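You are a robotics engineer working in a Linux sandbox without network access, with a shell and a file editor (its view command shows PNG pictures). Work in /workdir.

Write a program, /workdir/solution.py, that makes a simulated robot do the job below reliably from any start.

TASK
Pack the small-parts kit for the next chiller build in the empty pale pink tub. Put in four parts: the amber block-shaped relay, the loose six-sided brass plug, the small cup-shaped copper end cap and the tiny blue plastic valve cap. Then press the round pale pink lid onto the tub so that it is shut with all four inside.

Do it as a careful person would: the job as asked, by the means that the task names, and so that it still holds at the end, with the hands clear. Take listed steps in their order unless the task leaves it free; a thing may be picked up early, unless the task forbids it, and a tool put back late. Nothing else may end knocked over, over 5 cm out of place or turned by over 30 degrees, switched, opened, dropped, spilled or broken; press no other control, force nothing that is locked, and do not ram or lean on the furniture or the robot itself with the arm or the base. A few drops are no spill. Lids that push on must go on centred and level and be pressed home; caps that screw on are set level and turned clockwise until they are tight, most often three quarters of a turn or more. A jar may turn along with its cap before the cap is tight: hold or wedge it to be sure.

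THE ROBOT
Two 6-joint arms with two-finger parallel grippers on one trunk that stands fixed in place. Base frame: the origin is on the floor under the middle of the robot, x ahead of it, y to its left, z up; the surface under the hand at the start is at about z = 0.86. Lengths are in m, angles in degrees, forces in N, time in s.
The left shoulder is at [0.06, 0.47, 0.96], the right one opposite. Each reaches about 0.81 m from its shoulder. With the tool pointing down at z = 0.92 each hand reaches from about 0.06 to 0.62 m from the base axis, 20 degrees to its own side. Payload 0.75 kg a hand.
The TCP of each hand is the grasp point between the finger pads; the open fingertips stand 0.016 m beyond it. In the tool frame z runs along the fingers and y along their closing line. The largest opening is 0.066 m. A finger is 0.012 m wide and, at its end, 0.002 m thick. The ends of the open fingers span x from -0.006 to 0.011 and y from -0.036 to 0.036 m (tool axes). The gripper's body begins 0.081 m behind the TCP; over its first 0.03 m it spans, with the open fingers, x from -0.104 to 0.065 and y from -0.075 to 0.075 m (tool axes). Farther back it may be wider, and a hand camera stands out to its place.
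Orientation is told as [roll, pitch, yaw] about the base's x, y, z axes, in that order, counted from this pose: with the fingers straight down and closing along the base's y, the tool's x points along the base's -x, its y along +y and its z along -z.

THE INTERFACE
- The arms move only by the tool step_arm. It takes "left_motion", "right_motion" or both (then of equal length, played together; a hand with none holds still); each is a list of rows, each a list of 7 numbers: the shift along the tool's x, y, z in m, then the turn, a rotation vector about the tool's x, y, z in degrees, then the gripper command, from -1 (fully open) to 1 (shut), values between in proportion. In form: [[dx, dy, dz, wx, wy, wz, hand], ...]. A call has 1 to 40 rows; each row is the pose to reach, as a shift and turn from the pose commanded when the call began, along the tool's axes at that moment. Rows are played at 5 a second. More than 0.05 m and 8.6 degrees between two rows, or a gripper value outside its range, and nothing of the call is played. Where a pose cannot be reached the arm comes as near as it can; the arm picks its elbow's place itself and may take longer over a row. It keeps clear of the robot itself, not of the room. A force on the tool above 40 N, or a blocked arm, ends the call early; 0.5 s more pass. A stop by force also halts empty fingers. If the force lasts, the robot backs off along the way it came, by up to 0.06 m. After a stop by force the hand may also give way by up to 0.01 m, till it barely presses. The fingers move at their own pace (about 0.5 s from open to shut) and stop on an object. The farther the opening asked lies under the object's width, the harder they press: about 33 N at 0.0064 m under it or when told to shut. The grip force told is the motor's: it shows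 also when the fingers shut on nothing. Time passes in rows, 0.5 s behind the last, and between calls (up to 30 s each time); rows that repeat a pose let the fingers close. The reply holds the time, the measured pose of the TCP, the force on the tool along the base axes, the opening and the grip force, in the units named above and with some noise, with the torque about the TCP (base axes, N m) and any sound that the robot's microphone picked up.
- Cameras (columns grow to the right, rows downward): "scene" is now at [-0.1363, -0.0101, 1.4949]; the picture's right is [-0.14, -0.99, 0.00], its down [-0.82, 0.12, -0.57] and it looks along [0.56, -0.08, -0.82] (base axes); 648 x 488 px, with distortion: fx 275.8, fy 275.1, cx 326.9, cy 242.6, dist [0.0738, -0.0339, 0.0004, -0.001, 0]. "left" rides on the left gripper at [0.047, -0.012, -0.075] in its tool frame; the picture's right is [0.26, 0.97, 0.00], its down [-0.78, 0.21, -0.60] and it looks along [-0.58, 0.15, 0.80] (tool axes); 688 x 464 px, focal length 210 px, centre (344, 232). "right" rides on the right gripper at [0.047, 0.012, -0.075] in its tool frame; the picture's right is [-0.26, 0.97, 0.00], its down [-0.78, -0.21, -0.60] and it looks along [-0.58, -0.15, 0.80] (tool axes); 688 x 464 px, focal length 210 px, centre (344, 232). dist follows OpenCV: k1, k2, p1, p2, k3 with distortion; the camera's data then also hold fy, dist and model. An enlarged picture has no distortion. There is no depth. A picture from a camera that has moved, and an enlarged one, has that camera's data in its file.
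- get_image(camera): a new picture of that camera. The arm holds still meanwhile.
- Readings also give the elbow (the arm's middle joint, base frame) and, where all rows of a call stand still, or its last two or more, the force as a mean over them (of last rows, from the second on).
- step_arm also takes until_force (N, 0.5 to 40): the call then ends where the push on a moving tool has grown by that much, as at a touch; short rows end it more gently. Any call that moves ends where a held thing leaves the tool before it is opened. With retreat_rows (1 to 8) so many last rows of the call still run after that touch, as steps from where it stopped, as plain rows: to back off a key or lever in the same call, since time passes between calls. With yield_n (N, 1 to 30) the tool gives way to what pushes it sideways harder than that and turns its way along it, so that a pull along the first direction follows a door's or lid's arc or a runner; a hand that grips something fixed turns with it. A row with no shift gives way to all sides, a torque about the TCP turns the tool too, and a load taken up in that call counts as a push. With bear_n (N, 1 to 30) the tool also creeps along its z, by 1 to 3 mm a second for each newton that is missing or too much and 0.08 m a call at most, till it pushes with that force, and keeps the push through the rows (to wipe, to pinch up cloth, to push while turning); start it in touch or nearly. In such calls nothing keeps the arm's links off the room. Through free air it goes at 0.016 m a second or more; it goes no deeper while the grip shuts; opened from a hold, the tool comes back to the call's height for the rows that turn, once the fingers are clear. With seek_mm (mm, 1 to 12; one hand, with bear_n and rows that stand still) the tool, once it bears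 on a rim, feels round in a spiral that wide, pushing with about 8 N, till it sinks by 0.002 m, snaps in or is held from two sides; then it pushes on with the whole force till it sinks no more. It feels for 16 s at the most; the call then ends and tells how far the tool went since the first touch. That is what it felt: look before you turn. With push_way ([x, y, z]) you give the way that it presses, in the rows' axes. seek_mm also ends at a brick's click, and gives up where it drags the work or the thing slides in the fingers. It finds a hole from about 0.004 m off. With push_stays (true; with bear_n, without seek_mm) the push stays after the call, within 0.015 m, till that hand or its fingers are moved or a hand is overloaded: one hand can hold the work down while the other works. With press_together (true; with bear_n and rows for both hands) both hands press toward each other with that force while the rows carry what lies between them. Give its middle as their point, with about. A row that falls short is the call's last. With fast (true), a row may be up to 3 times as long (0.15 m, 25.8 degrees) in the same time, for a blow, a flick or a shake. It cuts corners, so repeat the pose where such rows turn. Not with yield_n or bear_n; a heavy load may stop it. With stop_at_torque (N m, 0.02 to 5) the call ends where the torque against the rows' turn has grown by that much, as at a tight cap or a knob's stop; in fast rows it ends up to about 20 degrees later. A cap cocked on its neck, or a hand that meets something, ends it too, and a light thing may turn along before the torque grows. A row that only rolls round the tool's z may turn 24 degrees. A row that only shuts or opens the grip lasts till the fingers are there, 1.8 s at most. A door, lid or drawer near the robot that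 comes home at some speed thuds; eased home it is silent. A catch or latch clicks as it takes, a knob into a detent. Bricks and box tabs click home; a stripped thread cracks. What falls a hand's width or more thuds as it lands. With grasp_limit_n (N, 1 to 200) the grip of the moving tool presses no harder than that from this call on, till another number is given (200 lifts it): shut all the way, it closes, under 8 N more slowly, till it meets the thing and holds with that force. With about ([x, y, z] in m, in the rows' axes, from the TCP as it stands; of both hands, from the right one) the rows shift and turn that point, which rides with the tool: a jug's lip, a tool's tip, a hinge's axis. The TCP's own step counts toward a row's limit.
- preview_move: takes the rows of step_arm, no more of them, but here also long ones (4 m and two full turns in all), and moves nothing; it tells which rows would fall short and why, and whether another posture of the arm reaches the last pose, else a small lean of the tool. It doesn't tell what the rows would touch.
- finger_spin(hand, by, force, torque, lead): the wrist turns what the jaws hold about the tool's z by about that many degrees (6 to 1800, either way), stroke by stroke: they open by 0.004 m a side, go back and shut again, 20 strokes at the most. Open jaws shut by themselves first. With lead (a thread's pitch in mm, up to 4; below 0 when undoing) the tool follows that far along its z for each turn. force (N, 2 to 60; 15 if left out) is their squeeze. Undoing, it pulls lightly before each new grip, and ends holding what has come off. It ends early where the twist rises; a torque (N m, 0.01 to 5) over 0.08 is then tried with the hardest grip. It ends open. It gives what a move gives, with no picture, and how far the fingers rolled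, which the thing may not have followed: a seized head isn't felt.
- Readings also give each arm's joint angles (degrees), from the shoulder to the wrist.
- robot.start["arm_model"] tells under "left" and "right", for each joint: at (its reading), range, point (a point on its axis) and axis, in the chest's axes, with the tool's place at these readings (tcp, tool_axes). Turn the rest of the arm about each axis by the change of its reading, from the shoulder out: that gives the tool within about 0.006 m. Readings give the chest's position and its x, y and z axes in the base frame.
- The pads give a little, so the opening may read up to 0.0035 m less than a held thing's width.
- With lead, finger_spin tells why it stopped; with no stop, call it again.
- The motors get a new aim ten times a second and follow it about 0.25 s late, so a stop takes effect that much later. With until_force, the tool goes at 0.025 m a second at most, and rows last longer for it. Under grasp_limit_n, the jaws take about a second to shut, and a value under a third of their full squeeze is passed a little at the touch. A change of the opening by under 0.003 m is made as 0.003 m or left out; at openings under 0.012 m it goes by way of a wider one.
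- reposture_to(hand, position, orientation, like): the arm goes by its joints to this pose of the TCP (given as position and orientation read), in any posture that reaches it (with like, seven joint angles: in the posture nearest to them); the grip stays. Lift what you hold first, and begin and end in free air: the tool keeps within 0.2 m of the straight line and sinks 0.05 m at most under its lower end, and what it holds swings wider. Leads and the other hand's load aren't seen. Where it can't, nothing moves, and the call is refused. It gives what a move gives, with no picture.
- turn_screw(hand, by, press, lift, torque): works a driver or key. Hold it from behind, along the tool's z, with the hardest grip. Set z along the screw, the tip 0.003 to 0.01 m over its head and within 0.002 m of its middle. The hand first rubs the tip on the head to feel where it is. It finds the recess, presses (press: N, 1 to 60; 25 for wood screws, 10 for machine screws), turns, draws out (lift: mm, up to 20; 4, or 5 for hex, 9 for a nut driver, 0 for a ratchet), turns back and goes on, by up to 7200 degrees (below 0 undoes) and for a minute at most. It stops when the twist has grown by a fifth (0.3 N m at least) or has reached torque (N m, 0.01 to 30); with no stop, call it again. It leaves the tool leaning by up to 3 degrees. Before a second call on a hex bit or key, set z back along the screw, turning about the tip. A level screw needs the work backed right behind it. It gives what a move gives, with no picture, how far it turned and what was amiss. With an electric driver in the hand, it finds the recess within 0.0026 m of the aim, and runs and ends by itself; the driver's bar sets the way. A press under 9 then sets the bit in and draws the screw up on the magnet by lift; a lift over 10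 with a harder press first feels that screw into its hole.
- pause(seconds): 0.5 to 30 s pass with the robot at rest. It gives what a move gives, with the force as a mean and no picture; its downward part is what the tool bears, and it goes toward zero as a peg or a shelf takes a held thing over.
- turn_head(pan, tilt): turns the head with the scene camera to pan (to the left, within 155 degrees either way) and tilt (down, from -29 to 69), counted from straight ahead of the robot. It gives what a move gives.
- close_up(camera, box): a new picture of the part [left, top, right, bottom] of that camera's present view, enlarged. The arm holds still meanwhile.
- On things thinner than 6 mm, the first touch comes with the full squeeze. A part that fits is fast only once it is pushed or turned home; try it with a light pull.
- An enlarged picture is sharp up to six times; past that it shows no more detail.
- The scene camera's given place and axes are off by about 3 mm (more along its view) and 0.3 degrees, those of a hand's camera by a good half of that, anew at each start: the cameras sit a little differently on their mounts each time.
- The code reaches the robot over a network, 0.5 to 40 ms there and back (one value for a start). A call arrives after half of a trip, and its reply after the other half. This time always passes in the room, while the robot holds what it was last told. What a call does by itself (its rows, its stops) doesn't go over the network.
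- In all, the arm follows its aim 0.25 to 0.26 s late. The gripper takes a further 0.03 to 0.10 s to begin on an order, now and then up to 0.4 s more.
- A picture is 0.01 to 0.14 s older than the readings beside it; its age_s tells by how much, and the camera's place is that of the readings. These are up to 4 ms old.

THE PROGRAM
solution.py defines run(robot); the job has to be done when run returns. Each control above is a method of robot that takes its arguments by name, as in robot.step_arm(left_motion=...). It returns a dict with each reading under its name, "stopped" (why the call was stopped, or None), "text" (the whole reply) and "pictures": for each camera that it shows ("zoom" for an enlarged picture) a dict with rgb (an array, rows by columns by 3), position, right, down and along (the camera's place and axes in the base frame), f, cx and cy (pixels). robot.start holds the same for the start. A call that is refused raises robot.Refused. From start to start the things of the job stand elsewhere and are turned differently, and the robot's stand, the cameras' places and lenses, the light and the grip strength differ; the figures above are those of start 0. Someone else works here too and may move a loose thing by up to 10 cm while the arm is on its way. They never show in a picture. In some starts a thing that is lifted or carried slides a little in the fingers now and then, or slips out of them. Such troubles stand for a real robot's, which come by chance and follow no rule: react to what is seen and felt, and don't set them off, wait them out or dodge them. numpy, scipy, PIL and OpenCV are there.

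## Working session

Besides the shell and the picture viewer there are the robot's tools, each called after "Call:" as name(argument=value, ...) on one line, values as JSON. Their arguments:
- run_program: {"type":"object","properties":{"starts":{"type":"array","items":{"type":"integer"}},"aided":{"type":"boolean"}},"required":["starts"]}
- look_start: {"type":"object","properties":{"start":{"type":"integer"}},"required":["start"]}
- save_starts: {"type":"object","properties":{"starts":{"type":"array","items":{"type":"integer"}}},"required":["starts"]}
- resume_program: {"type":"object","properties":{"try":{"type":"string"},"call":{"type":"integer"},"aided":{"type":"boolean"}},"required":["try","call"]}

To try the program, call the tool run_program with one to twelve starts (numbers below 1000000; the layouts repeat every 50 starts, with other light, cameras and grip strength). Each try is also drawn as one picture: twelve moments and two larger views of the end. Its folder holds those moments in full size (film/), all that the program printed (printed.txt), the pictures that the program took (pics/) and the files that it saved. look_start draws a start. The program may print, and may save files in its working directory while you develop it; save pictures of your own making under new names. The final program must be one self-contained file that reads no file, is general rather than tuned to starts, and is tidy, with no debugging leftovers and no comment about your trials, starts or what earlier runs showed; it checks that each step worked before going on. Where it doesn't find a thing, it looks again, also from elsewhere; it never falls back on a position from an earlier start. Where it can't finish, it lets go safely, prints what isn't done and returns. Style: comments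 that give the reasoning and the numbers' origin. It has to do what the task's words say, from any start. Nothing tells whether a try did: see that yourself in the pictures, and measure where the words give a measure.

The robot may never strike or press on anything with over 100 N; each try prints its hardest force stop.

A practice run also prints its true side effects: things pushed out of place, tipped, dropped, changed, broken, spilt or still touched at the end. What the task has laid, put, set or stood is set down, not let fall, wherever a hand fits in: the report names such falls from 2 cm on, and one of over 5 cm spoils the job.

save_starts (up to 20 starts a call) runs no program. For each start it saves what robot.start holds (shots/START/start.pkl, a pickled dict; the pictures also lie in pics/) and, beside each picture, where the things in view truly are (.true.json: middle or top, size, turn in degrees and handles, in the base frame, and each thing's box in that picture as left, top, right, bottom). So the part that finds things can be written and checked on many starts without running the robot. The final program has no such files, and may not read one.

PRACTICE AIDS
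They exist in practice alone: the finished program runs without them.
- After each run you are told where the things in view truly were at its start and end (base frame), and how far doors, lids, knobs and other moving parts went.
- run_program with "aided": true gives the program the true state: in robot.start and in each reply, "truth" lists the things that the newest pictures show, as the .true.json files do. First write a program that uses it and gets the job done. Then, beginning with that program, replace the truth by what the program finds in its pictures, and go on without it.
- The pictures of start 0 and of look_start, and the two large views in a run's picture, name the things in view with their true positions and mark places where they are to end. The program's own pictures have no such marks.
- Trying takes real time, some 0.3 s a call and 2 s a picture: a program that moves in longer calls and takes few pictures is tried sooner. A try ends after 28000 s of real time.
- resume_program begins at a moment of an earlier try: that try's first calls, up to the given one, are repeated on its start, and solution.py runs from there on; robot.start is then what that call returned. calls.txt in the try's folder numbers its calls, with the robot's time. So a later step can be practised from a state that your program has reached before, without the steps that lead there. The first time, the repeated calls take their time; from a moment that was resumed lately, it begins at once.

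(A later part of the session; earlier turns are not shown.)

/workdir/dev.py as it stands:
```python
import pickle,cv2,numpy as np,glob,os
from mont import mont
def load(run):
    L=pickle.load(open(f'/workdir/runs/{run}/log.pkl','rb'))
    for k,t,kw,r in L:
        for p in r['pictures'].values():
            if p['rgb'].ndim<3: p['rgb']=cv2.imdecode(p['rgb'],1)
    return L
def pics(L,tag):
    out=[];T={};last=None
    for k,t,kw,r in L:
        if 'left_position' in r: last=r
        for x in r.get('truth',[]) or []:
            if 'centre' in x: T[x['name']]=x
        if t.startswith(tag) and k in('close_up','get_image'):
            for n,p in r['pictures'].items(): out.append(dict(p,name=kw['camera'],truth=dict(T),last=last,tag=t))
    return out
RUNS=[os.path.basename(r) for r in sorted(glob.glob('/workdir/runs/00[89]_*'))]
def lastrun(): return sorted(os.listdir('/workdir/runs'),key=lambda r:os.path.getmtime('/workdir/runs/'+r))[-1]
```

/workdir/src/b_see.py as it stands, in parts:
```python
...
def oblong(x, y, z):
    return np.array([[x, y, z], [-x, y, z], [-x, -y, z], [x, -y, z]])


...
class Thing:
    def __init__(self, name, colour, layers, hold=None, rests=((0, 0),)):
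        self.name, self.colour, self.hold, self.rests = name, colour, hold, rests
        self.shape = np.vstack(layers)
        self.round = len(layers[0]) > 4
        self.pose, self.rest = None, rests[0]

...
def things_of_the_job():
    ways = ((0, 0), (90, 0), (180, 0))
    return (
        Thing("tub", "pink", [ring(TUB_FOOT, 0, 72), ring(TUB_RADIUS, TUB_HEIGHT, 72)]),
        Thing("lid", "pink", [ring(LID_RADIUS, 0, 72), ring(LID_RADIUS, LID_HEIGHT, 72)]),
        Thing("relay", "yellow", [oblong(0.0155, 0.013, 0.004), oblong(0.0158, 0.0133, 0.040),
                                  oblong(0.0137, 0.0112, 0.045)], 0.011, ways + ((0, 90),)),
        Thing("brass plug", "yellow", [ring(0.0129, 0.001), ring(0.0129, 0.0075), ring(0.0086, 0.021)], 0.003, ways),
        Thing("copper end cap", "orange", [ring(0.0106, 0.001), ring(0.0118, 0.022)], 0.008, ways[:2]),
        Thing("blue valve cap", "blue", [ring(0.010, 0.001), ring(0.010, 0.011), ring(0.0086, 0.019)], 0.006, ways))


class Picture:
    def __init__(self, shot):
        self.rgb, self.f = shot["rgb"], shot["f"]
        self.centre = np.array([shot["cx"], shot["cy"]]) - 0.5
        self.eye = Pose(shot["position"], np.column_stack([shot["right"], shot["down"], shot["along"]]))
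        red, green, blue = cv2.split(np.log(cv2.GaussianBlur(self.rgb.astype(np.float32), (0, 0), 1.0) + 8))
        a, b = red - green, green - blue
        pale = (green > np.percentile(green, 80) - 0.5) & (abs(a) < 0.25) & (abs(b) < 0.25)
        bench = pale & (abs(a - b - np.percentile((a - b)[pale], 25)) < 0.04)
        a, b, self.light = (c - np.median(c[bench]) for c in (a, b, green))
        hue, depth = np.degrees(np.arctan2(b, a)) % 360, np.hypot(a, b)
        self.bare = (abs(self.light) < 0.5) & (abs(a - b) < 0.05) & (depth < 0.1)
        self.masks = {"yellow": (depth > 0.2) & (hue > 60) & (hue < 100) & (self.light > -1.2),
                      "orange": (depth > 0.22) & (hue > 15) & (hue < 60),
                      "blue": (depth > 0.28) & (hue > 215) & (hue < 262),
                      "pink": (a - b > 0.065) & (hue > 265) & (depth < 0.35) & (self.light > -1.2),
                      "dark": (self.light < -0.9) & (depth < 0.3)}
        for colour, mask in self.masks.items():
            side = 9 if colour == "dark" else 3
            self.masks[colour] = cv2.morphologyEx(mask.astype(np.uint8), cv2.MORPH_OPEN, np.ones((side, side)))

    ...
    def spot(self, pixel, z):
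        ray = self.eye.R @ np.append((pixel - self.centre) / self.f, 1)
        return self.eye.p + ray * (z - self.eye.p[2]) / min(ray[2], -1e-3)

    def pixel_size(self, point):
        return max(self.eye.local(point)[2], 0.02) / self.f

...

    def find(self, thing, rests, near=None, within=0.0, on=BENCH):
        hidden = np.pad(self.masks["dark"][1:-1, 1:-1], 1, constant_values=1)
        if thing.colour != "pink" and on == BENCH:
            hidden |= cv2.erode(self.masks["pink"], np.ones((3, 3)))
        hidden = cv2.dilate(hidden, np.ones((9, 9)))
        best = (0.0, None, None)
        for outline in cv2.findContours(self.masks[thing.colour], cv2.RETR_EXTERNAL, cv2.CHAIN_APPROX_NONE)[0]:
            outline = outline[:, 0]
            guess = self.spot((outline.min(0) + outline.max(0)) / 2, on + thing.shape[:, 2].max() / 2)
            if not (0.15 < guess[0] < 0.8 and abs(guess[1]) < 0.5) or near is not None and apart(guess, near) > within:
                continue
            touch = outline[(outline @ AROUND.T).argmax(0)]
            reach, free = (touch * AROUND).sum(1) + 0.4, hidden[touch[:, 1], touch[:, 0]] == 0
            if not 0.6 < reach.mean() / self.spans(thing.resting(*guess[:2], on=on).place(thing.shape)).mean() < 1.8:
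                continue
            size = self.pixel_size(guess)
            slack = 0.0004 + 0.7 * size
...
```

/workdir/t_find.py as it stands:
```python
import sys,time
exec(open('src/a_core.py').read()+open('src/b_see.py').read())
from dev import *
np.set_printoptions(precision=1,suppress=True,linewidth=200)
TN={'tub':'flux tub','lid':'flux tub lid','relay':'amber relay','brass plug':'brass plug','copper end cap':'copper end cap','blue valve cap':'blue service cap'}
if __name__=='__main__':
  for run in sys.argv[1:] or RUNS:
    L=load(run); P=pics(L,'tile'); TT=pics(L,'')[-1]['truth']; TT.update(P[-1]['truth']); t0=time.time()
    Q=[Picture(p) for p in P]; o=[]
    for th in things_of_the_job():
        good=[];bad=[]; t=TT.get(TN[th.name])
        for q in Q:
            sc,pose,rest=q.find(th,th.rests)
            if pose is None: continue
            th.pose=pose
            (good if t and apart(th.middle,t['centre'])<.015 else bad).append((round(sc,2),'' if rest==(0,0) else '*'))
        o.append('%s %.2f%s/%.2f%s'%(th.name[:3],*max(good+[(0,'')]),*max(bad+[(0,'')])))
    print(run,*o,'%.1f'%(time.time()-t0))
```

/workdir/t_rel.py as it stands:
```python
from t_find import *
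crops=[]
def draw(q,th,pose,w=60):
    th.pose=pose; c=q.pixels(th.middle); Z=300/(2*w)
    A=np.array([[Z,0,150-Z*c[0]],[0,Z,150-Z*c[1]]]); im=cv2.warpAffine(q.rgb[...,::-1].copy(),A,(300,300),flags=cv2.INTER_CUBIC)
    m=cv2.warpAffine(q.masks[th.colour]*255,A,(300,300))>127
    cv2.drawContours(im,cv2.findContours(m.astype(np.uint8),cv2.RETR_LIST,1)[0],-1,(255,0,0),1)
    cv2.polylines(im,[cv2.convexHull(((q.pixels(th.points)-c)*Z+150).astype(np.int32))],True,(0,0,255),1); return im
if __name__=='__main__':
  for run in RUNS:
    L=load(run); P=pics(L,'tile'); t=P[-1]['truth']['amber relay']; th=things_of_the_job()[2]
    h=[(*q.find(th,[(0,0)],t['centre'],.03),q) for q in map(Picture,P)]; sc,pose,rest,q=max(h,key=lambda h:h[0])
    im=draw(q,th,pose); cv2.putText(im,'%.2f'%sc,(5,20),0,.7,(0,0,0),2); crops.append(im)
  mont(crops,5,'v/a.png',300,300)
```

View /workdir/v/a.png

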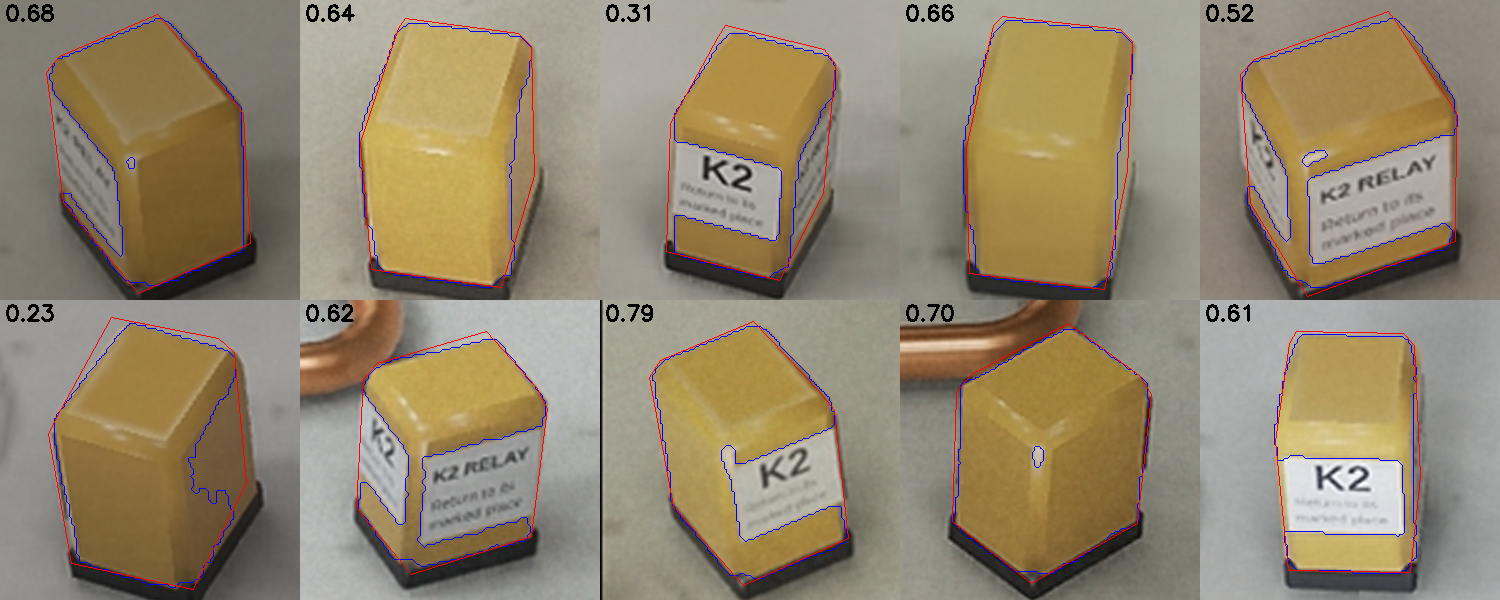

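```bash
cd /workdir && python3 - <<'EOF'
s=open('src/b_see.py').read()
s=s.replace('''    return np.array([[x, y, z], [-x, y, z], [-x, -y, z], [x, -y, z]])''','''    corners = [(x - 0.002, y), (x, y - 0.002)]
    return np.array([[i * a, j * b, z] for a, b in corners for i in (1, -1) for j in (1, -1)])''')
s=s.replace("len(layers[0]) > 4","len(layers[0]) > 8")
s=s.replace("""[oblong(0.0155, 0.013, 0.004), oblong(0.0158, 0.0133, 0.040),
                                  oblong(0.0137, 0.0112, 0.045)]""","""[oblong(0.0162, 0.0132, 0.004), oblong(0.0162, 0.0132, 0.042),
                                  oblong(0.0145, 0.0115, 0.045)]""")
s=s.replace("(depth > 0.2) & (hue > 60)","(depth > 0.17) & (hue > 55)").replace("(hue > 15) & (hue < 60)","(hue > 15) & (hue < 58)")
s=s.replace('''        for outline in cv2.findContours(self.masks[thing.colour], cv2.RETR_EXTERNAL, cv2.CHAIN_APPROX_NONE)[0]:
            outline = outline[:, 0]
''','''        for outline in self.outlines(thing, on):
''')
s=s.replace('''    def find(self''','''    def outlines(self, thing, on):
        blobs = [blob[:, 0] for blob in cv2.findContours(self.masks[thing.colour], cv2.RETR_EXTERNAL,
                                                         cv2.CHAIN_APPROX_NONE)[0] if len(blob) > 15]
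        for blob in blobs:
            yield blob
            span = 0.9 * np.ptp(thing.shape, axis=0).max() / self.pixel_size(self.spot(blob.mean(0), on))
            pieces = [other for other in blobs if np.linalg.norm(other.mean(0) - blob.mean(0)) < span]
            if len(pieces) > 1 and len(blob) == max(map(len, pieces)):
                yield np.vstack(pieces)

    def find(self''')
open('src/b_see.py','w').write(s)
EOF
python3 t_find.py; python3 t_rel.py
```

```text
008_start12 tub 0.55/0.00 lid 0.61/0.00 rel 0.89/0.08 bra 0.88/0.57* cop 0.98/0.09 blu 0.95/0.26* 2.0
008_start9 tub 0.76/0.12 lid 0.96/0.00 rel 0.85/0.25 bra 0.93/0.53* cop 0.99/0.00 blu 0.96/0.00 2.3
009_start1 tub 0.97/0.12 lid 0.96/0.27 rel 0.80/0.24 bra 0.91/0.59* cop 0.99/0.18* blu 0.90/0.00 1.3
009_start11 tub 0.61/0.00 lid 0.76/0.23 rel 0.85/0.00* bra 0.91/0.58* cop 0.99/0.24 blu 0.90/0.25* 1.8
009_start2 tub 0.71/0.00 lid 0.82/0.13 rel 0.80/0.04* bra 0.90/0.56* cop 0.98/0.30* blu 0.91/0.27* 1.6
009_start24 tub 0.96/0.00 lid 0.80/0.00 rel 0.79/0.06 bra 0.90/0.54* cop 0.98/0.06 blu 0.84/0.26* 1.6
009_start31 tub 0.97/0.12 lid 0.99/0.00 rel 0.82/0.05* bra 0.90/0.60* cop 0.94/0.13* blu 0.93/0.00 1.6
009_start39 tub 0.86/0.00 lid 0.74/0.25 rel 0.88/0.14* bra 0.87/0.62* cop 0.99/0.37* blu 0.92/0.25* 2.0
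009_start6 tub 0.56/0.00 lid 0.77/0.07 rel 0.85/0.16 bra 0.91/0.55* cop 0.99/0.29* blu 0.95/0.26* 1.9
009_start7 tub 0.61/0.11 lid 0.92/0.00 rel 0.82/0.16 bra 0.93/0.59* cop 0.00/0.17* blu 0.98/0.00 1.2
```

View /workdir/v/a.png

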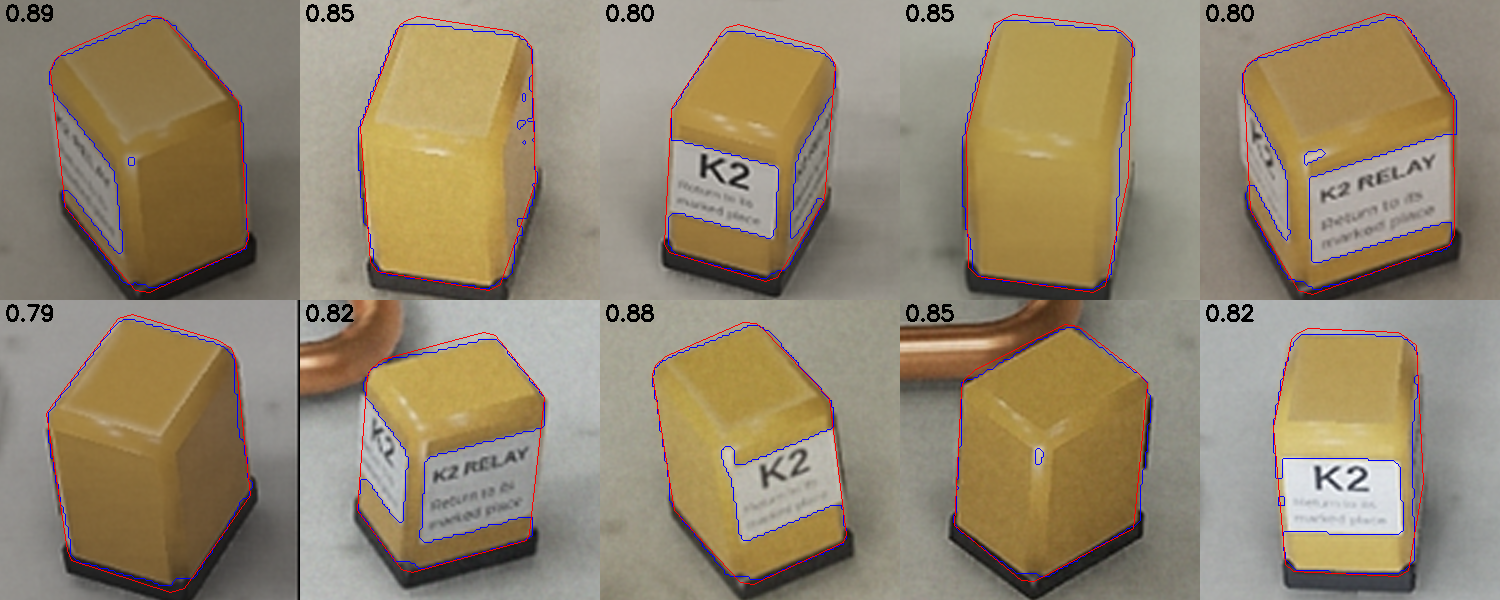

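```bash
cd /workdir && ls && cat src/a_core.py
```

```text
chk.py
col.py
dev.py
dump.py
e1.py
e2.py
e3.py
e4.py
e5.py
e6.py
e7.py
kin.py
lay.py
lib0.py
lib1.py
mont.py
ov.py
pics
plot.py
reg.py
runs
sheet.py
shots
solution.py
src
start0
stiff.py
t_cal.py
t_find.py
t_off.py
t_reg.py
t_rel.py
tab.py
v
import cv2
import numpy as np
from scipy.optimize import least_squares
from scipy.spatial.transform import Rotation

BENCH = 0.86
UP = np.array([0.0, 0.0, 1.0])
JAW = 0.066


class GiveUp(Exception):
    """The job can't go on; the text says what is not done."""


class Mishap(Exception):
    """A step went wrong and may be tried again."""


def turn(axes, angles):
    return Rotation.from_euler(axes, angles, degrees=True).as_matrix()


def spin(vector):
    return Rotation.from_rotvec(vector, degrees=True).as_matrix()


def spin_of(matrix):
    return Rotation.from_matrix(matrix).as_rotvec(degrees=True)


def compass(angle):
    """Level unit vector, counted from the base's x to the left."""
    return np.array([np.cos(np.radians(angle)), np.sin(np.radians(angle)), 0.0])


def bearing(vector):
    return np.degrees(np.arctan2(vector[1], vector[0]))


def at(point, z):
    return np.array([point[0], point[1], z])


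def apart(a, b):
    """Level distance between two points."""
    return np.hypot(a[0] - b[0], a[1] - b[1])


class Pose:
    """Place p and axes R (columns) of a tool or camera."""

    def __init__(self, p, R):
        self.p, self.R = np.array(p, float), R

    def shifted(self, by):
        return Pose(self.p + by, self.R)

    def at_height(self, z):
        return Pose(at(self.p, z), self.R)

    def backed(self, by):
        return self.shifted(-by * self.R[:, 2])

    def place(self, points):
        return np.asarray(points) @ self.R.T + self.p

    def local(self, points):
        return (np.asarray(points) - self.p) @ self.R


def leaning(heading, tilt, roll=0.0):
    """Tool axes with the fingers leaning by tilt from straight down toward heading."""
    return turn("ZYZ", [heading, 180.0 - tilt, roll])


class Arm:
    UPPER, FORE, HAND = 0.3058, 0.300, 0.200
    STIFFNESS = np.array([3.0, 4.6, 5.0, 0.9, 2.6, 0.7])

    def __init__(self, side):
        self.side = side
        self.sign = 1 if side == "left" else -1
        self.shoulder = np.array([0.06, 0.47 * self.sign, 0.96])
        self.read = self.aim = None
        self.width = self.opening = JAW
        self.error = np.zeros(6)
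        self.learnt = np.zeros((2, 6))
        self.force = np.zeros(3)

    @property
    def pose(self):
        return self.corrected(self.read, self.error)

    def corrected(self, pose, error):
        return Pose(pose.p + error[:3] / 1000, self.forward(self.joints(pose) + np.r_[0, 0, 0, error[3:]]).R)

    def as_read(self, pose):
        read = self.corrected(pose, -self.error)
        return Pose(read.p, pose.R @ self.corrected(read, self.error).R.T @ read.R)

    def heading(self, point):
        return bearing(point - self.shoulder)

    def stretch(self, pose):
        return np.linalg.norm(pose.p - self.HAND * pose.R[:, 2] - self.shoulder)

    def strain(self, pose):
        pose = self.as_read(pose)
        q, stretch = self.joints(pose), self.stretch(pose)
        if stretch > 0.592 or q[1] > 67 or abs(q[3]) > 100 or not 14 < q[4] < 121 or abs(q[5]) > 166:
            return np.inf
        return 20 * max(stretch - 0.57, 0)

    def within_reach(self, pose):
        wrist = self.as_read(pose).backed(self.HAND).p - self.shoulder
        excess = np.hypot(*wrist[:2]) - np.sqrt(0.585 ** 2 - wrist[2] ** 2)
        return pose.shifted(-max(excess, 0) * compass(bearing(wrist)))

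    def joints(self, pose):
        wrist = pose.p - self.HAND * pose.R[:, 2] - self.shoulder
        a, b = self.UPPER, self.FORE
        d = min(np.linalg.norm(wrist), a + b - 0.002)
        elbow = np.degrees(np.arccos((d * d - a * a - b * b) / (2 * a * b)))
        lift = np.degrees(np.arctan2(np.hypot(*wrist[:2]), wrist[2])
                          - np.arccos((d * d + a * a - b * b) / (2 * a * d)))
        waist = bearing(wrist)
        rest = turn("ZY", [waist, lift + elbow]).T @ pose.R
        return np.r_[waist, lift, elbow, Rotation.from_matrix(rest).as_euler("ZYZ", degrees=True)]

    def forward(self, q):
        upper, fore = turn("ZY", q[:2]), turn("ZY", [q[0], q[1] + q[2]])
        R = fore @ turn("ZYZ", q[3:])
        return Pose(self.shoulder + self.UPPER * upper[:, 2] + self.FORE * fore[:, 2] + self.HAND * R[:, 2], R)

    def lags(self, q):
        out = self.UPPER * np.sin(np.radians(q[1])) + self.FORE * np.sin(np.radians(q[1] + q[2]))
        return np.array([[-0.12, -0.3 - 5.0 * out, -0.65, -0.15, -0.45, -0.15],
                         [0.12, 0.0, 0.0, 0.15, 0.15, 0.15]]) + self.learnt

    def aim_for(self, q, way):
        back, forth = self.lags(q)
        lead = (back * (1 - way) + forth * (1 + way)) / 2
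        if self.force.any():
            levers = np.array([self.forward(q + d).p - self.forward(q).p for d in 0.01 * np.eye(6)]) / np.radians(0.01)
            lead += levers @ self.force / self.STIFFNESS
        return self.forward(q + lead)

    def plan(self, goal, steps, relax):
        start, goal = self.read, self.as_read(goal)
        q0, q1 = self.joints(start), self.joints(goal)
        aims, q, self.way = [], q0, np.zeros(6)
        for t in np.arange(1, steps + 1) / steps:
            before = q
            q = self.joints(Pose(start.p + t * (goal.p - start.p), self.forward(q0 + t * (q1 - q0)).R))
            self.way = np.where(abs(q - before) > 0.03, np.sign(q - before), self.way)
            if not aims:
                aims.append(self.aim_for(before, self.way))
            aims.append(self.aim_for(q, self.way))
        self.wanted = q
        return aims + [aims[-1]] + [self.aim_for(q, 0 * self.way)] * relax

    def learn(self):
        miss = np.clip(self.wanted - self.joints(self.read), -1, 1)
        self.learnt += 0.6 * miss * np.array([self.way <= 0, self.way >= 0])
        self.learnt = np.clip(self.learnt, -1.2, 1.2)


class Rig:
    def __init__(self, robot):
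        self.robot = robot
        self.left, self.right = self.arms = Arm("left"), Arm("right")
        self.heard = ""
        self.note(robot.start)
        for arm in self.arms:
            self.resync(arm)

    def note(self, reply):
        if "left_position" in reply:
            self.reply = reply
            self.heard += str(reply.get("heard", ""))
            for arm in self.arms:
                R = turn("xyz", reply[arm.side + "_orientation"]) @ leaning(0, 0)
                arm.read = Pose(reply[arm.side + "_position"], R)
                arm.width = reply[arm.side + "_width"]
        return reply

    def resync(self, arm):
        reply, arm.aim = self.reply, arm.read
        self.note(self.robot.reposture_to(
            hand=arm.side, position=reply[arm.side + "_position"],
            orientation=reply[arm.side + "_orientation"], like=reply[arm.side + "_joint angles"]))

    def play(self, aims, **options):
        rows = {arm: [] for arm in aims}
        last = {arm: arm.aim for arm in aims}
        for k in range(len(next(iter(aims.values())))):
            legs = {arm: (aims[arm][k].p - last[arm].p, spin_of(aims[arm][k].R @ last[arm].R.T)) for arm in aims}
            parts = 1 + int(max(max(np.linalg.norm(d) / 0.048, np.linalg.norm(w) / 8.3) for d, w in legs.values()))
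            for arm, (d, w) in legs.items():
                rows[arm] += [Pose(last[arm].p + d * t, spin(w * t) @ last[arm].R) for t in np.arange(1, parts + 1) / parts]
                last[arm] = aims[arm][k]
        count = len(rows[arm])
        for first in range(0, count, 40):
            motion = {}
            for arm in aims:
                grip = 1 - 2 * arm.opening / JAW
                batch = rows[arm][first:first + 40]
                motion[arm.side + "_motion"] = [
                    [*map(float, arm.aim.local(pose.p)), *map(float, spin_of(arm.aim.R.T @ pose.R)), float(grip)]
                    for pose in batch]
                arm.aim = batch[-1]
            stopped = self.note(self.robot.step_arm(**motion, **options))["stopped"]
            if stopped:
                for arm in aims:
                    self.resync(arm)
                raise Mishap(stopped)

    def move(self, goals, step=0.03, learn=True, relax=True, **options):
        steps = 1
        for arm, goal in goals.items():
            swing = abs(arm.joints(arm.as_read(goal)) - arm.joints(arm.read))[3:].max()
            steps = max(steps, int(np.ceil(max(np.linalg.norm(goal.p - arm.pose.p) / step, swing / (230 * step)))))
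        self.play({arm: arm.plan(goal, steps, relax) for arm, goal in goals.items()}, **options)
        if learn:
            for arm in goals:
                arm.learn()

    def settle(self, goals, within=0.0015, step=0.02):
        for _ in range(4):
            goals = {arm: goal for arm, goal in goals.items()
                     if np.linalg.norm(goal.p - arm.pose.p) > within
                     or np.linalg.norm(spin_of(goal.R @ arm.pose.R.T)) > 1.5}
            if goals:
                self.move(goals, step)

    def jaws(self, arm, opening, **options):
        arm.opening = opening
        self.play({arm: [arm.aim] * 4}, **options)
```

```bash
cd /workdir && cat src/b_see.py && cat src/z_dev.py
```

```text
def ring(radius, z, count=32):
    return np.array([at(radius * compass(a), z) for a in np.arange(count) * 360 / count])


def oblong(x, y, z):
    corners = [(x - 0.002, y), (x, y - 0.002)]
    return np.array([[i * a, j * b, z] for a, b in corners for i in (1, -1) for j in (1, -1)])


AROUND = ring(1, 0, 48)[:, :2]


class Thing:
    def __init__(self, name, colour, layers, hold=None, rests=((0, 0),)):
        self.name, self.colour, self.hold, self.rests = name, colour, hold, rests
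        self.shape = np.vstack(layers)
        self.round = len(layers[0]) > 8
        self.pose, self.rest = None, rests[0]

    def resting(self, x, y, yaw=0.0, rest=(0, 0), on=BENCH):
        R = turn("xyz", [*rest, yaw])
        return Pose([x, y, on - min((self.shape @ R[2]).min(), 0)], R)

    @property
    def points(self):
        return self.pose.place(self.shape)

    @property
    def middle(self):
        return (self.points.min(0) + self.points.max(0)) / 2

    @property
    def top(self):
        return self.points[:, 2].max()

    def width(self, toward):
        return np.ptp(self.points @ compass(toward))

    def gaps(self, points):
        sideways = points[..., :2] @ AROUND[::2].T - (self.points[:, :2] @ AROUND[::2].T).max(0)
        return np.maximum(sideways.max(-1), points[..., 2] - self.top)


TUB_RADIUS, TUB_FOOT, TUB_HEIGHT, LID_RADIUS, LID_HEIGHT = 0.053, 0.048, 0.094, 0.056, 0.012
RIM, FLOOR = BENCH + TUB_HEIGHT, BENCH + 0.004


def things_of_the_job():
    ways = ((0, 0), (90, 0), (180, 0))
    return (
        Thing("tub", "pink", [ring(TUB_FOOT, 0, 72), ring(TUB_RADIUS, TUB_HEIGHT, 72)]),
        Thing("lid", "pink", [ring(LID_RADIUS, 0, 72), ring(LID_RADIUS, LID_HEIGHT, 72)]),
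        Thing("relay", "yellow", [oblong(0.0162, 0.0132, 0.004), oblong(0.0162, 0.0132, 0.042),
                                  oblong(0.0145, 0.0115, 0.045)], 0.011, ways + ((0, 90),)),
        Thing("brass plug", "yellow", [ring(0.0129, 0.001), ring(0.0129, 0.0075), ring(0.0086, 0.021)], 0.003, ways),
        Thing("copper end cap", "orange", [ring(0.0106, 0.001), ring(0.0118, 0.022)], 0.008, ways[:2]),
        Thing("blue valve cap", "blue", [ring(0.010, 0.001), ring(0.010, 0.011), ring(0.0086, 0.019)], 0.006, ways))


class Picture:
    def __init__(self, shot):
        self.rgb, self.f = shot["rgb"], shot["f"]
        self.centre = np.array([shot["cx"], shot["cy"]]) - 0.5
        self.eye = Pose(shot["position"], np.column_stack([shot["right"], shot["down"], shot["along"]]))
        red, green, blue = cv2.split(np.log(cv2.GaussianBlur(self.rgb.astype(np.float32), (0, 0), 1.0) + 8))
        a, b = red - green, green - blue
        pale = (green > np.percentile(green, 80) - 0.5) & (abs(a) < 0.25) & (abs(b) < 0.25)
        bench = pale & (abs(a - b - np.percentile((a - b)[pale], 25)) < 0.04)
        a, b, self.light = (c - np.median(c[bench]) for c in (a, b, green))
        hue, depth = np.degrees(np.arctan2(b, a)) % 360, np.hypot(a, b)
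        self.bare = (abs(self.light) < 0.5) & (abs(a - b) < 0.05) & (depth < 0.1)
        self.masks = {"yellow": (depth > 0.17) & (hue > 55) & (hue < 100) & (self.light > -1.2),
                      "orange": (depth > 0.22) & (hue > 15) & (hue < 58),
                      "blue": (depth > 0.28) & (hue > 215) & (hue < 262),
                      "pink": (a - b > 0.065) & (hue > 265) & (depth < 0.35) & (self.light > -1.2),
                      "dark": (self.light < -0.9) & (depth < 0.3)}
        for colour, mask in self.masks.items():
            side = 9 if colour == "dark" else 3
            self.masks[colour] = cv2.morphologyEx(mask.astype(np.uint8), cv2.MORPH_OPEN, np.ones((side, side)))

    def pixels(self, points, eye=None):
        local = (eye or self.eye).local(points)
        return self.centre + self.f * local[..., :2] / np.maximum(local[..., 2:], 1e-3)

    def spot(self, pixel, z):
        ray = self.eye.R @ np.append((pixel - self.centre) / self.f, 1)
        return self.eye.p + ray * (z - self.eye.p[2]) / min(ray[2], -1e-3)

    def pixel_size(self, point):
        return max(self.eye.local(point)[2], 0.02) / self.f

    def spans(self, points):
        return (self.pixels(points) @ AROUND.T).max(0)

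    def outlines(self, thing, on):
        blobs = [blob[:, 0] for blob in cv2.findContours(self.masks[thing.colour], cv2.RETR_EXTERNAL,
                                                         cv2.CHAIN_APPROX_NONE)[0] if len(blob) > 15]
        for blob in blobs:
            yield blob
            span = 0.9 * np.ptp(thing.shape, axis=0).max() / self.pixel_size(self.spot(blob.mean(0), on))
            pieces = [other for other in blobs if np.linalg.norm(other.mean(0) - blob.mean(0)) < span]
            if len(pieces) > 1 and len(blob) == max(map(len, pieces)):
                yield np.vstack(pieces)

    def find(self, thing, rests, near=None, within=0.0, on=BENCH):
        hidden = np.pad(self.masks["dark"][1:-1, 1:-1], 1, constant_values=1)
        if thing.colour != "pink" and on == BENCH:
            hidden |= cv2.erode(self.masks["pink"], np.ones((3, 3)))
        hidden = cv2.dilate(hidden, np.ones((9, 9)))
        best = (0.0, None, None)
        for outline in self.outlines(thing, on):
            guess = self.spot((outline.min(0) + outline.max(0)) / 2, on + thing.shape[:, 2].max() / 2)
            if not (0.15 < guess[0] < 0.8 and abs(guess[1]) < 0.5) or near is not None and apart(guess, near) > within:
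                continue
            touch = outline[(outline @ AROUND.T).argmax(0)]
            reach, free = (touch * AROUND).sum(1) + 0.4, hidden[touch[:, 1], touch[:, 0]] == 0
            if not 0.6 < reach.mean() / self.spans(thing.resting(*guess[:2], on=on).place(thing.shape)).mean() < 1.8:
                continue
            size = self.pixel_size(guess)
            slack = 0.0004 + 0.7 * size
            for rest in rests:
                def gaps(v):
                    gap = (self.spans(thing.resting(*v, rest, on).place(thing.shape)) - reach) * size / slack
                    return np.where(free, gap, np.minimum(gap, 0))

                for yaw in (0,) if thing.round and rest[0] != 90 else range(0, 360 if thing.round else 180, 60):
                    v = [*guess[:2], yaw]
                    for scale in (3, 1):
                        v = least_squares(gaps, v, loss="cauchy", f_scale=scale, x_scale=[1, 1, 3000], max_nfev=20).x
                    gap = gaps(v)
                    score = np.mean(free / (1 + gap ** 4)) - np.mean(gap > 2) - 0.1 * (rest != rests[0])
                    if score > best[0]:
                        best = (score, thing.resting(*v, rest, on), rest)
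        return best


class BenchMap:
    CELL, CORNER, SHAPE = 0.0006, np.array([0.15, -0.45, BENCH]), (1000, 1500)

    def __init__(self, pictures):
        cells = np.dstack([*np.indices(self.SHAPE), np.zeros(self.SHAPE)]).astype(np.float32)
        self.points = self.CORNER + self.CELL * cells
        layers = [self.specks(picture, picture.eye, self.points) for picture in pictures]
        self.known = sum(known for _, known in layers)
        self.marks = sum(marks for marks, _ in layers) / np.maximum(self.known, 1)

    @staticmethod
    def specks(picture, eye, points):
        u, v = cv2.split(picture.pixels(points, eye).astype(np.float32))
        light = cv2.remap(picture.light, u, v, cv2.INTER_LINEAR)
        bare = cv2.remap(picture.bare.astype(np.float32), u, v, cv2.INTER_LINEAR)
        known = cv2.erode((cv2.blur(bare, (5, 5)) > 0.6).astype(np.uint8), np.ones((11, 11))).astype(np.float32)
        fine, broad = (cv2.GaussianBlur(light * known, (0, 0), s) / (cv2.GaussianBlur(known, (0, 0), s) + 1e-6)
                       for s in (1.7, 5))
        return np.clip(fine - broad, -0.03, 0.03) * known, known

    def place(self, picture, eye, before):
        start, half = eye(before), 25
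        middle = ((start.p + 0.08 * start.R[:, 2] - self.CORNER) / self.CELL).astype(int)
        window = tuple(slice(max(c - 400, 0), max(c + 400, 200)) for c in middle[:2])
        points, marks = self.points[window], self.marks[window]
        v = before
        for search in (55, 14, 6):
            seen, known = self.specks(picture, eye(v), points)
            known *= (self.known[window] > 0) & (np.linalg.norm(points - start.p, axis=2) < 0.32)
            share, edge = cv2.blur(known, (2 * half, 2 * half)), half + search
            starts, spots = [], []
            for i in range(edge, known.shape[0] - edge, half):
                for j in range(edge, known.shape[1] - edge, half):
                    if share[i, j] > 0.75:
                        match = cv2.matchTemplate(marks[i - edge:i + edge, j - edge:j + edge],
                                                  seen[i - half:i + half, j - half:j + half], cv2.TM_CCOEFF_NORMED)
                        _, score, _, (dj, di) = cv2.minMaxLoc(match)
                        if score > 0.45:
                            starts.append(points[i, j])
                            spots.append(points[i + di - search, j + dj - search])
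            if len(spots) < 10:
                return None
            pixels = picture.pixels(np.array(starts), eye(v))

            def misses(w):
                return np.r_[(picture.pixels(np.array(spots), eye(w)) - pixels).ravel(), (w - before) / 2]

            for scale in (10, 4, 1) if search > 20 else (1,):
                fit = least_squares(misses, v, loss="cauchy", f_scale=scale)
                v = fit.x
        agree = np.linalg.norm(fit.fun[:-6].reshape(-1, 2), axis=1) < 1.5
        self.dev = (v, len(agree), agree.sum(), np.sqrt(np.diag(np.linalg.inv(fit.jac.T @ fit.jac))))
        return v if agree.sum() >= max(12, 0.35 * len(agree)) else None

# ---- development harness
import pickle,time
np.set_printoptions(precision=4,suppress=True,linewidth=200)
LOG=[]; TAG=['']
class Spy:
    def __init__(s,r): s.r=r; s.start=r.start; s.Refused=r.Refused; s.n=0; LOG.append(('start','',{},r.start)); s.truth={}; s.upd(r.start)
    def upd(s,o):
        for t in o.get('truth',[]) or []:
            if 'centre' in t: s.truth[t['name']]=t
    def __getattr__(s,k):
        f=getattr(s.r,k)
        def g(**kw):
            o=f(**kw); s.n+=1; s.upd(o)
            c=dict(o); c['pictures']={n:{**p,'rgb':cv2.imencode('.png',p['rgb'])[1]} for n,p in o['pictures'].items()}
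            LOG.append((k,TAG[0],kw,c))
            if o['stopped']: print('   [call %d %s stopped: %s]'%(s.n,k,o['stopped']))
            for l in o['text'].split('\n'):
                if 'sound' in l or 'heard' in l: print('   [call %d %s]'%(s.n,l))
            return o
        return g
_run=run
def run(robot):
    try: _run(Spy(robot))
    finally: pickle.dump(LOG,open('log.pkl','wb'))
```

```bash
cd /workdir && cat e7.py && cat dev.py sheet.py lay.py t_find.py
```

```text
def show(t,*arms):
    for a in arms: print('%-10s'%t,a.side,np.round(a.pose.p,4),'w',a.width,'F',RIG.reply[a.side+'_wrist_force'],'q',RIG.reply[a.side+'_joint angles'])
def run(robot):
    global RIG
    RIG=rig=Rig(robot); T=robot.truth; L,R=rig.arms
    def snap(c='scene',P=None,w=.2):
        if c=='scene':
            d=np.array(P)-sc['position']; u=sc['cx']+sc['f']*(d@sc['right'])/(d@sc['along']); v=sc['cy']+sc['f']*(d@sc['down'])/(d@sc['along'])
            w=sc['f']*w/(d@sc['along'])
            robot.close_up(camera='scene',box=[int(u-w),int(v-w*.75),int(u+w),int(v+w*.75)])
        else: robot.get_image(camera=c)
        print('      ',*[(T[n]['centre'],T[n]['tilt'],T[n]['yaw']) for n in('flux tub','flux tub lid') if n in T])
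    park=lambda a:Pose([.3,.4*a.sign,1.08],leaning(-50*a.sign,0))
    rig.move({a:park(a) for a in rig.arms})
    rig.note(robot.turn_head(pan=0,tilt=48))
    sc=robot.get_image(camera='scene')['pictures']['scene']
    tub=np.array(T['flux tub']['centre']); W=np.array([.30,.03,0])
    h=L.heading(tub)
    def pinch(c,z): return Pose(at(c+.05*compass(h+90),z),leaning(h,20))
    L.opening=.04
    rig.move({L:pinch(tub,1.02)}); rig.settle({L:pinch(tub,1.02)})
    rig.move({L:pinch(tub,.95)},.02); show('pinch',L)
    rig.jaws(L,0,grasp_limit_n=15); show('shut',L); snap('left')
    rig.move({L:pinch(tub,1.02)},.02); show('up',L); snap('left')
    rig.move({L:pinch(W,1.02)},.02); show('over',L); snap(P=at(W,.95))
    rig.move({L:pinch(W,.948)},.012); show('down',L)
    rig.jaws(L,.03); rig.move({L:pinch(W,1.04)},.02); snap(P=at(W,.9))
    # lid
    TILT=28
    def side(a,c,z,gap=0): return Pose(at(c+np.array([0,a.sign*(.061+gap),0]),z),leaning(-90*a.sign,TILT))
    R.opening=L.opening=.055
    rig.move({R:side(R,np.array([.44,-.22,0]),1.0,.04),L:side(L,np.array([.45,-.02,0]),1.04,.04)}); snap('right')
    lid=np.array(T['flux tub lid']['centre']); S=np.array([.45,-.02,0])
    g={R:side(R,lid,.92,.025),L:side(L,S,.92,.015)}
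    rig.move(g,.02); rig.settle(g); show('pre',L,R)
    g={a:p.at_height(.868) for a,p in g.items()}
    rig.move(g,.008,learn=False); show('touch',L,R); snap('right'); snap('left')
    for a in rig.arms: a.shift[2]=.880-a.read.p[2]
    rig.move({R:side(R,lid,.880,0)},.008,learn=False); show('contact',R)
    rig.move({R:side(R,S,.880,0)},.012,learn=False); show('pushed',R); snap('right');snap(P=at(S,.9))
    g={a:side(a,S,.879,-.004) for a in rig.arms}
    rig.move(g,.005,learn=False); show('squeeze',L,R)
    for a in rig.arms: a.force=np.array([0,-11.*a.sign,0])
    rig.move({a:a.pose for a in rig.arms},learn=False); show('preload',L,R); snap('right')
    def carry(c,z,step,tag,learn=True):
        half=(L.pose.p[1]-R.pose.p[1])/2
        rig.move({a:side(a,c,z,half-.061) for a in rig.arms},step,learn=learn,relax=False); print(tag,'miss',np.round((mid()-at(c,z))*1000,1),'L-R',np.round((L.pose.p-R.pose.p)*1000,1),rig.reply['left_wrist_force'],rig.reply['right_wrist_force']); snap('right')
    mid=lambda:(L.pose.p+R.pose.p)/2
    carry(mid(),1.0,.008,'lift',False)
    for k in range(2):
        c=mid()+np.array(T['flux tub']['centre'])-T['flux tub lid']['centre']
        carry(c,1.0,.008,'over',k>0)
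    for z in (.985,.982,.982,.982):
        c=mid()+np.array(T['flux tub']['centre'])-T['flux tub lid']['centre']
        carry(c,z,.004,'near')
    snap('left'); snap(P=at(c,.95),w=.12)
    for z in (.976,.970,.964,.958):
        carry(c,z,.003,'down',False)
    snap('left'); snap(P=at(c,.95),w=.12)
    for a in rig.arms: a.force=np.zeros(3)
    g={a:a.pose.shifted([0,.02*a.sign,0]) for a in rig.arms}
    rig.move(g,.008,learn=False); show('off',L,R); snap('right'); snap(P=at(c,.95),w=.12)
    rig.move({a:a.pose.at_height(1.02) for a in rig.arms})
    rig.move({R:park(R)})
    c=np.array(T['flux tub lid']['centre'])
    L.opening=.05
    g=Pose(at(c,1.01),leaning(L.heading(c),0)); rig.move({L:g}); rig.settle({L:g})
    rig.move({L:g.at_height(.975)},.005,learn=False); show('touch',L); snap(P=at(c,.95),w=.12)
    for f in (3,6,10,15,20,25,30):
        L.force=np.array([0,0,-f*1.]); rig.move({L:g.at_height(L.pose.p[2]-.002)},.0005,learn=False,relax=False); show('bear%d'%f,L); snap('left')
    L.force=np.zeros(3); rig.move({L:g.at_height(1.05)}); rig.move({L:park(L)}); snap(P=at(c,.95),w=.12)
import pickle,cv2,numpy as np,glob,os
from mont import mont
def load(run):
    L=pickle.load(open(f'/workdir/runs/{run}/log.pkl','rb'))
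    for k,t,kw,r in L:
        for p in r['pictures'].values():
            if p['rgb'].ndim<3: p['rgb']=cv2.imdecode(p['rgb'],1)
    return L
def pics(L,tag):
    out=[];T={};last=None
    for k,t,kw,r in L:
        if 'left_position' in r: last=r
        for x in r.get('truth',[]) or []:
            if 'centre' in x: T[x['name']]=x
        if t.startswith(tag) and k in('close_up','get_image'):
            for n,p in r['pictures'].items(): out.append(dict(p,name=kw['camera'],truth=dict(T),last=last,tag=t))
    return out
RUNS=[os.path.basename(r) for r in sorted(glob.glob('/workdir/runs/00[89]_*'))]
def lastrun(): return sorted(os.listdir('/workdir/runs'),key=lambda r:os.path.getmtime('/workdir/runs/'+r))[-1]
import sys
from dev import *
run=sys.argv[1] if sys.argv[1]!='-' else lastrun()
L=load(run); ims=[]
for i,(k,t,kw,r) in enumerate(L):
    if k in('close_up','get_image'):
        for n,p in r['pictures'].items():
            im=p['rgb'][...,::-1].copy(); cv2.putText(im,f"{i} {kw['camera']} {t}",(5,25),0,.9,(0,255,255),2); ims.append((i,im))
a=int(sys.argv[2]) if len(sys.argv)>2 else 0; b=int(sys.argv[3]) if len(sys.argv)>3 else 9999
ims=[im for i,im in ims if a<=i<=b]; cols=int(sys.argv[4]) if len(sys.argv)>4 else 4
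W=1600//cols; mont(ims,cols,'v/a.png',W,int(W*.72))
print(len(ims))
import json,numpy as np
LAY={}
for s in range(40):
    th={}
    for c in ['scene','left','right']:
        for t in json.load(open(f'/workdir/shots/{s}/pics/000_{c}.true.json'))['things']:
            if 'centre' in t: th.setdefault(t['name'],t)
    LAY[s]=th
if __name__=='__main__':
  for s,th in LAY.items():
    o=[]
    for n in ['flux tub','amber relay','brass plug','copper end cap','blue service cap','flux tub lid']:
        if n not in th: o.append(' '*24); continue
        x,y,_=th[n]['centre']; t=th.get('flux tub')
        o.append('%3.0f %3.0f L%2.0f R%2.0f t%2.0f '%(x*100,y*100,100*np.hypot(x-.06,y-.47),100*np.hypot(x-.06,y+.47),100*np.hypot(x-t['centre'][0],y-t['centre'][1]) if t else 0))
    print('%2d'%s,'|'.join(o))
import sys,time
exec(open('src/a_core.py').read()+open('src/b_see.py').read())
from dev import *
np.set_printoptions(precision=1,suppress=True,linewidth=200)
TN={'tub':'flux tub','lid':'flux tub lid','relay':'amber relay','brass plug':'brass plug','copper end cap':'copper end cap','blue valve cap':'blue service cap'}
if __name__=='__main__':
  for run in sys.argv[1:] or RUNS:
    L=load(run); P=pics(L,'tile'); TT=pics(L,'')[-1]['truth']; TT.update(P[-1]['truth']); t0=time.time()
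    Q=[Picture(p) for p in P]; o=[]
    for th in things_of_the_job():
        good=[];bad=[]; t=TT.get(TN[th.name])
        for q in Q:
            sc,pose,rest=q.find(th,th.rests)
            if pose is None: continue
            th.pose=pose
            (good if t and apart(th.middle,t['centre'])<.015 else bad).append((round(sc,2),'' if rest==(0,0) else '*'))
        o.append('%s %.2f%s/%.2f%s'%(th.name[:3],*max(good+[(0,'')]),*max(bad+[(0,'')])))
    print(run,*o,'%.1f'%(time.time()-t0))
```

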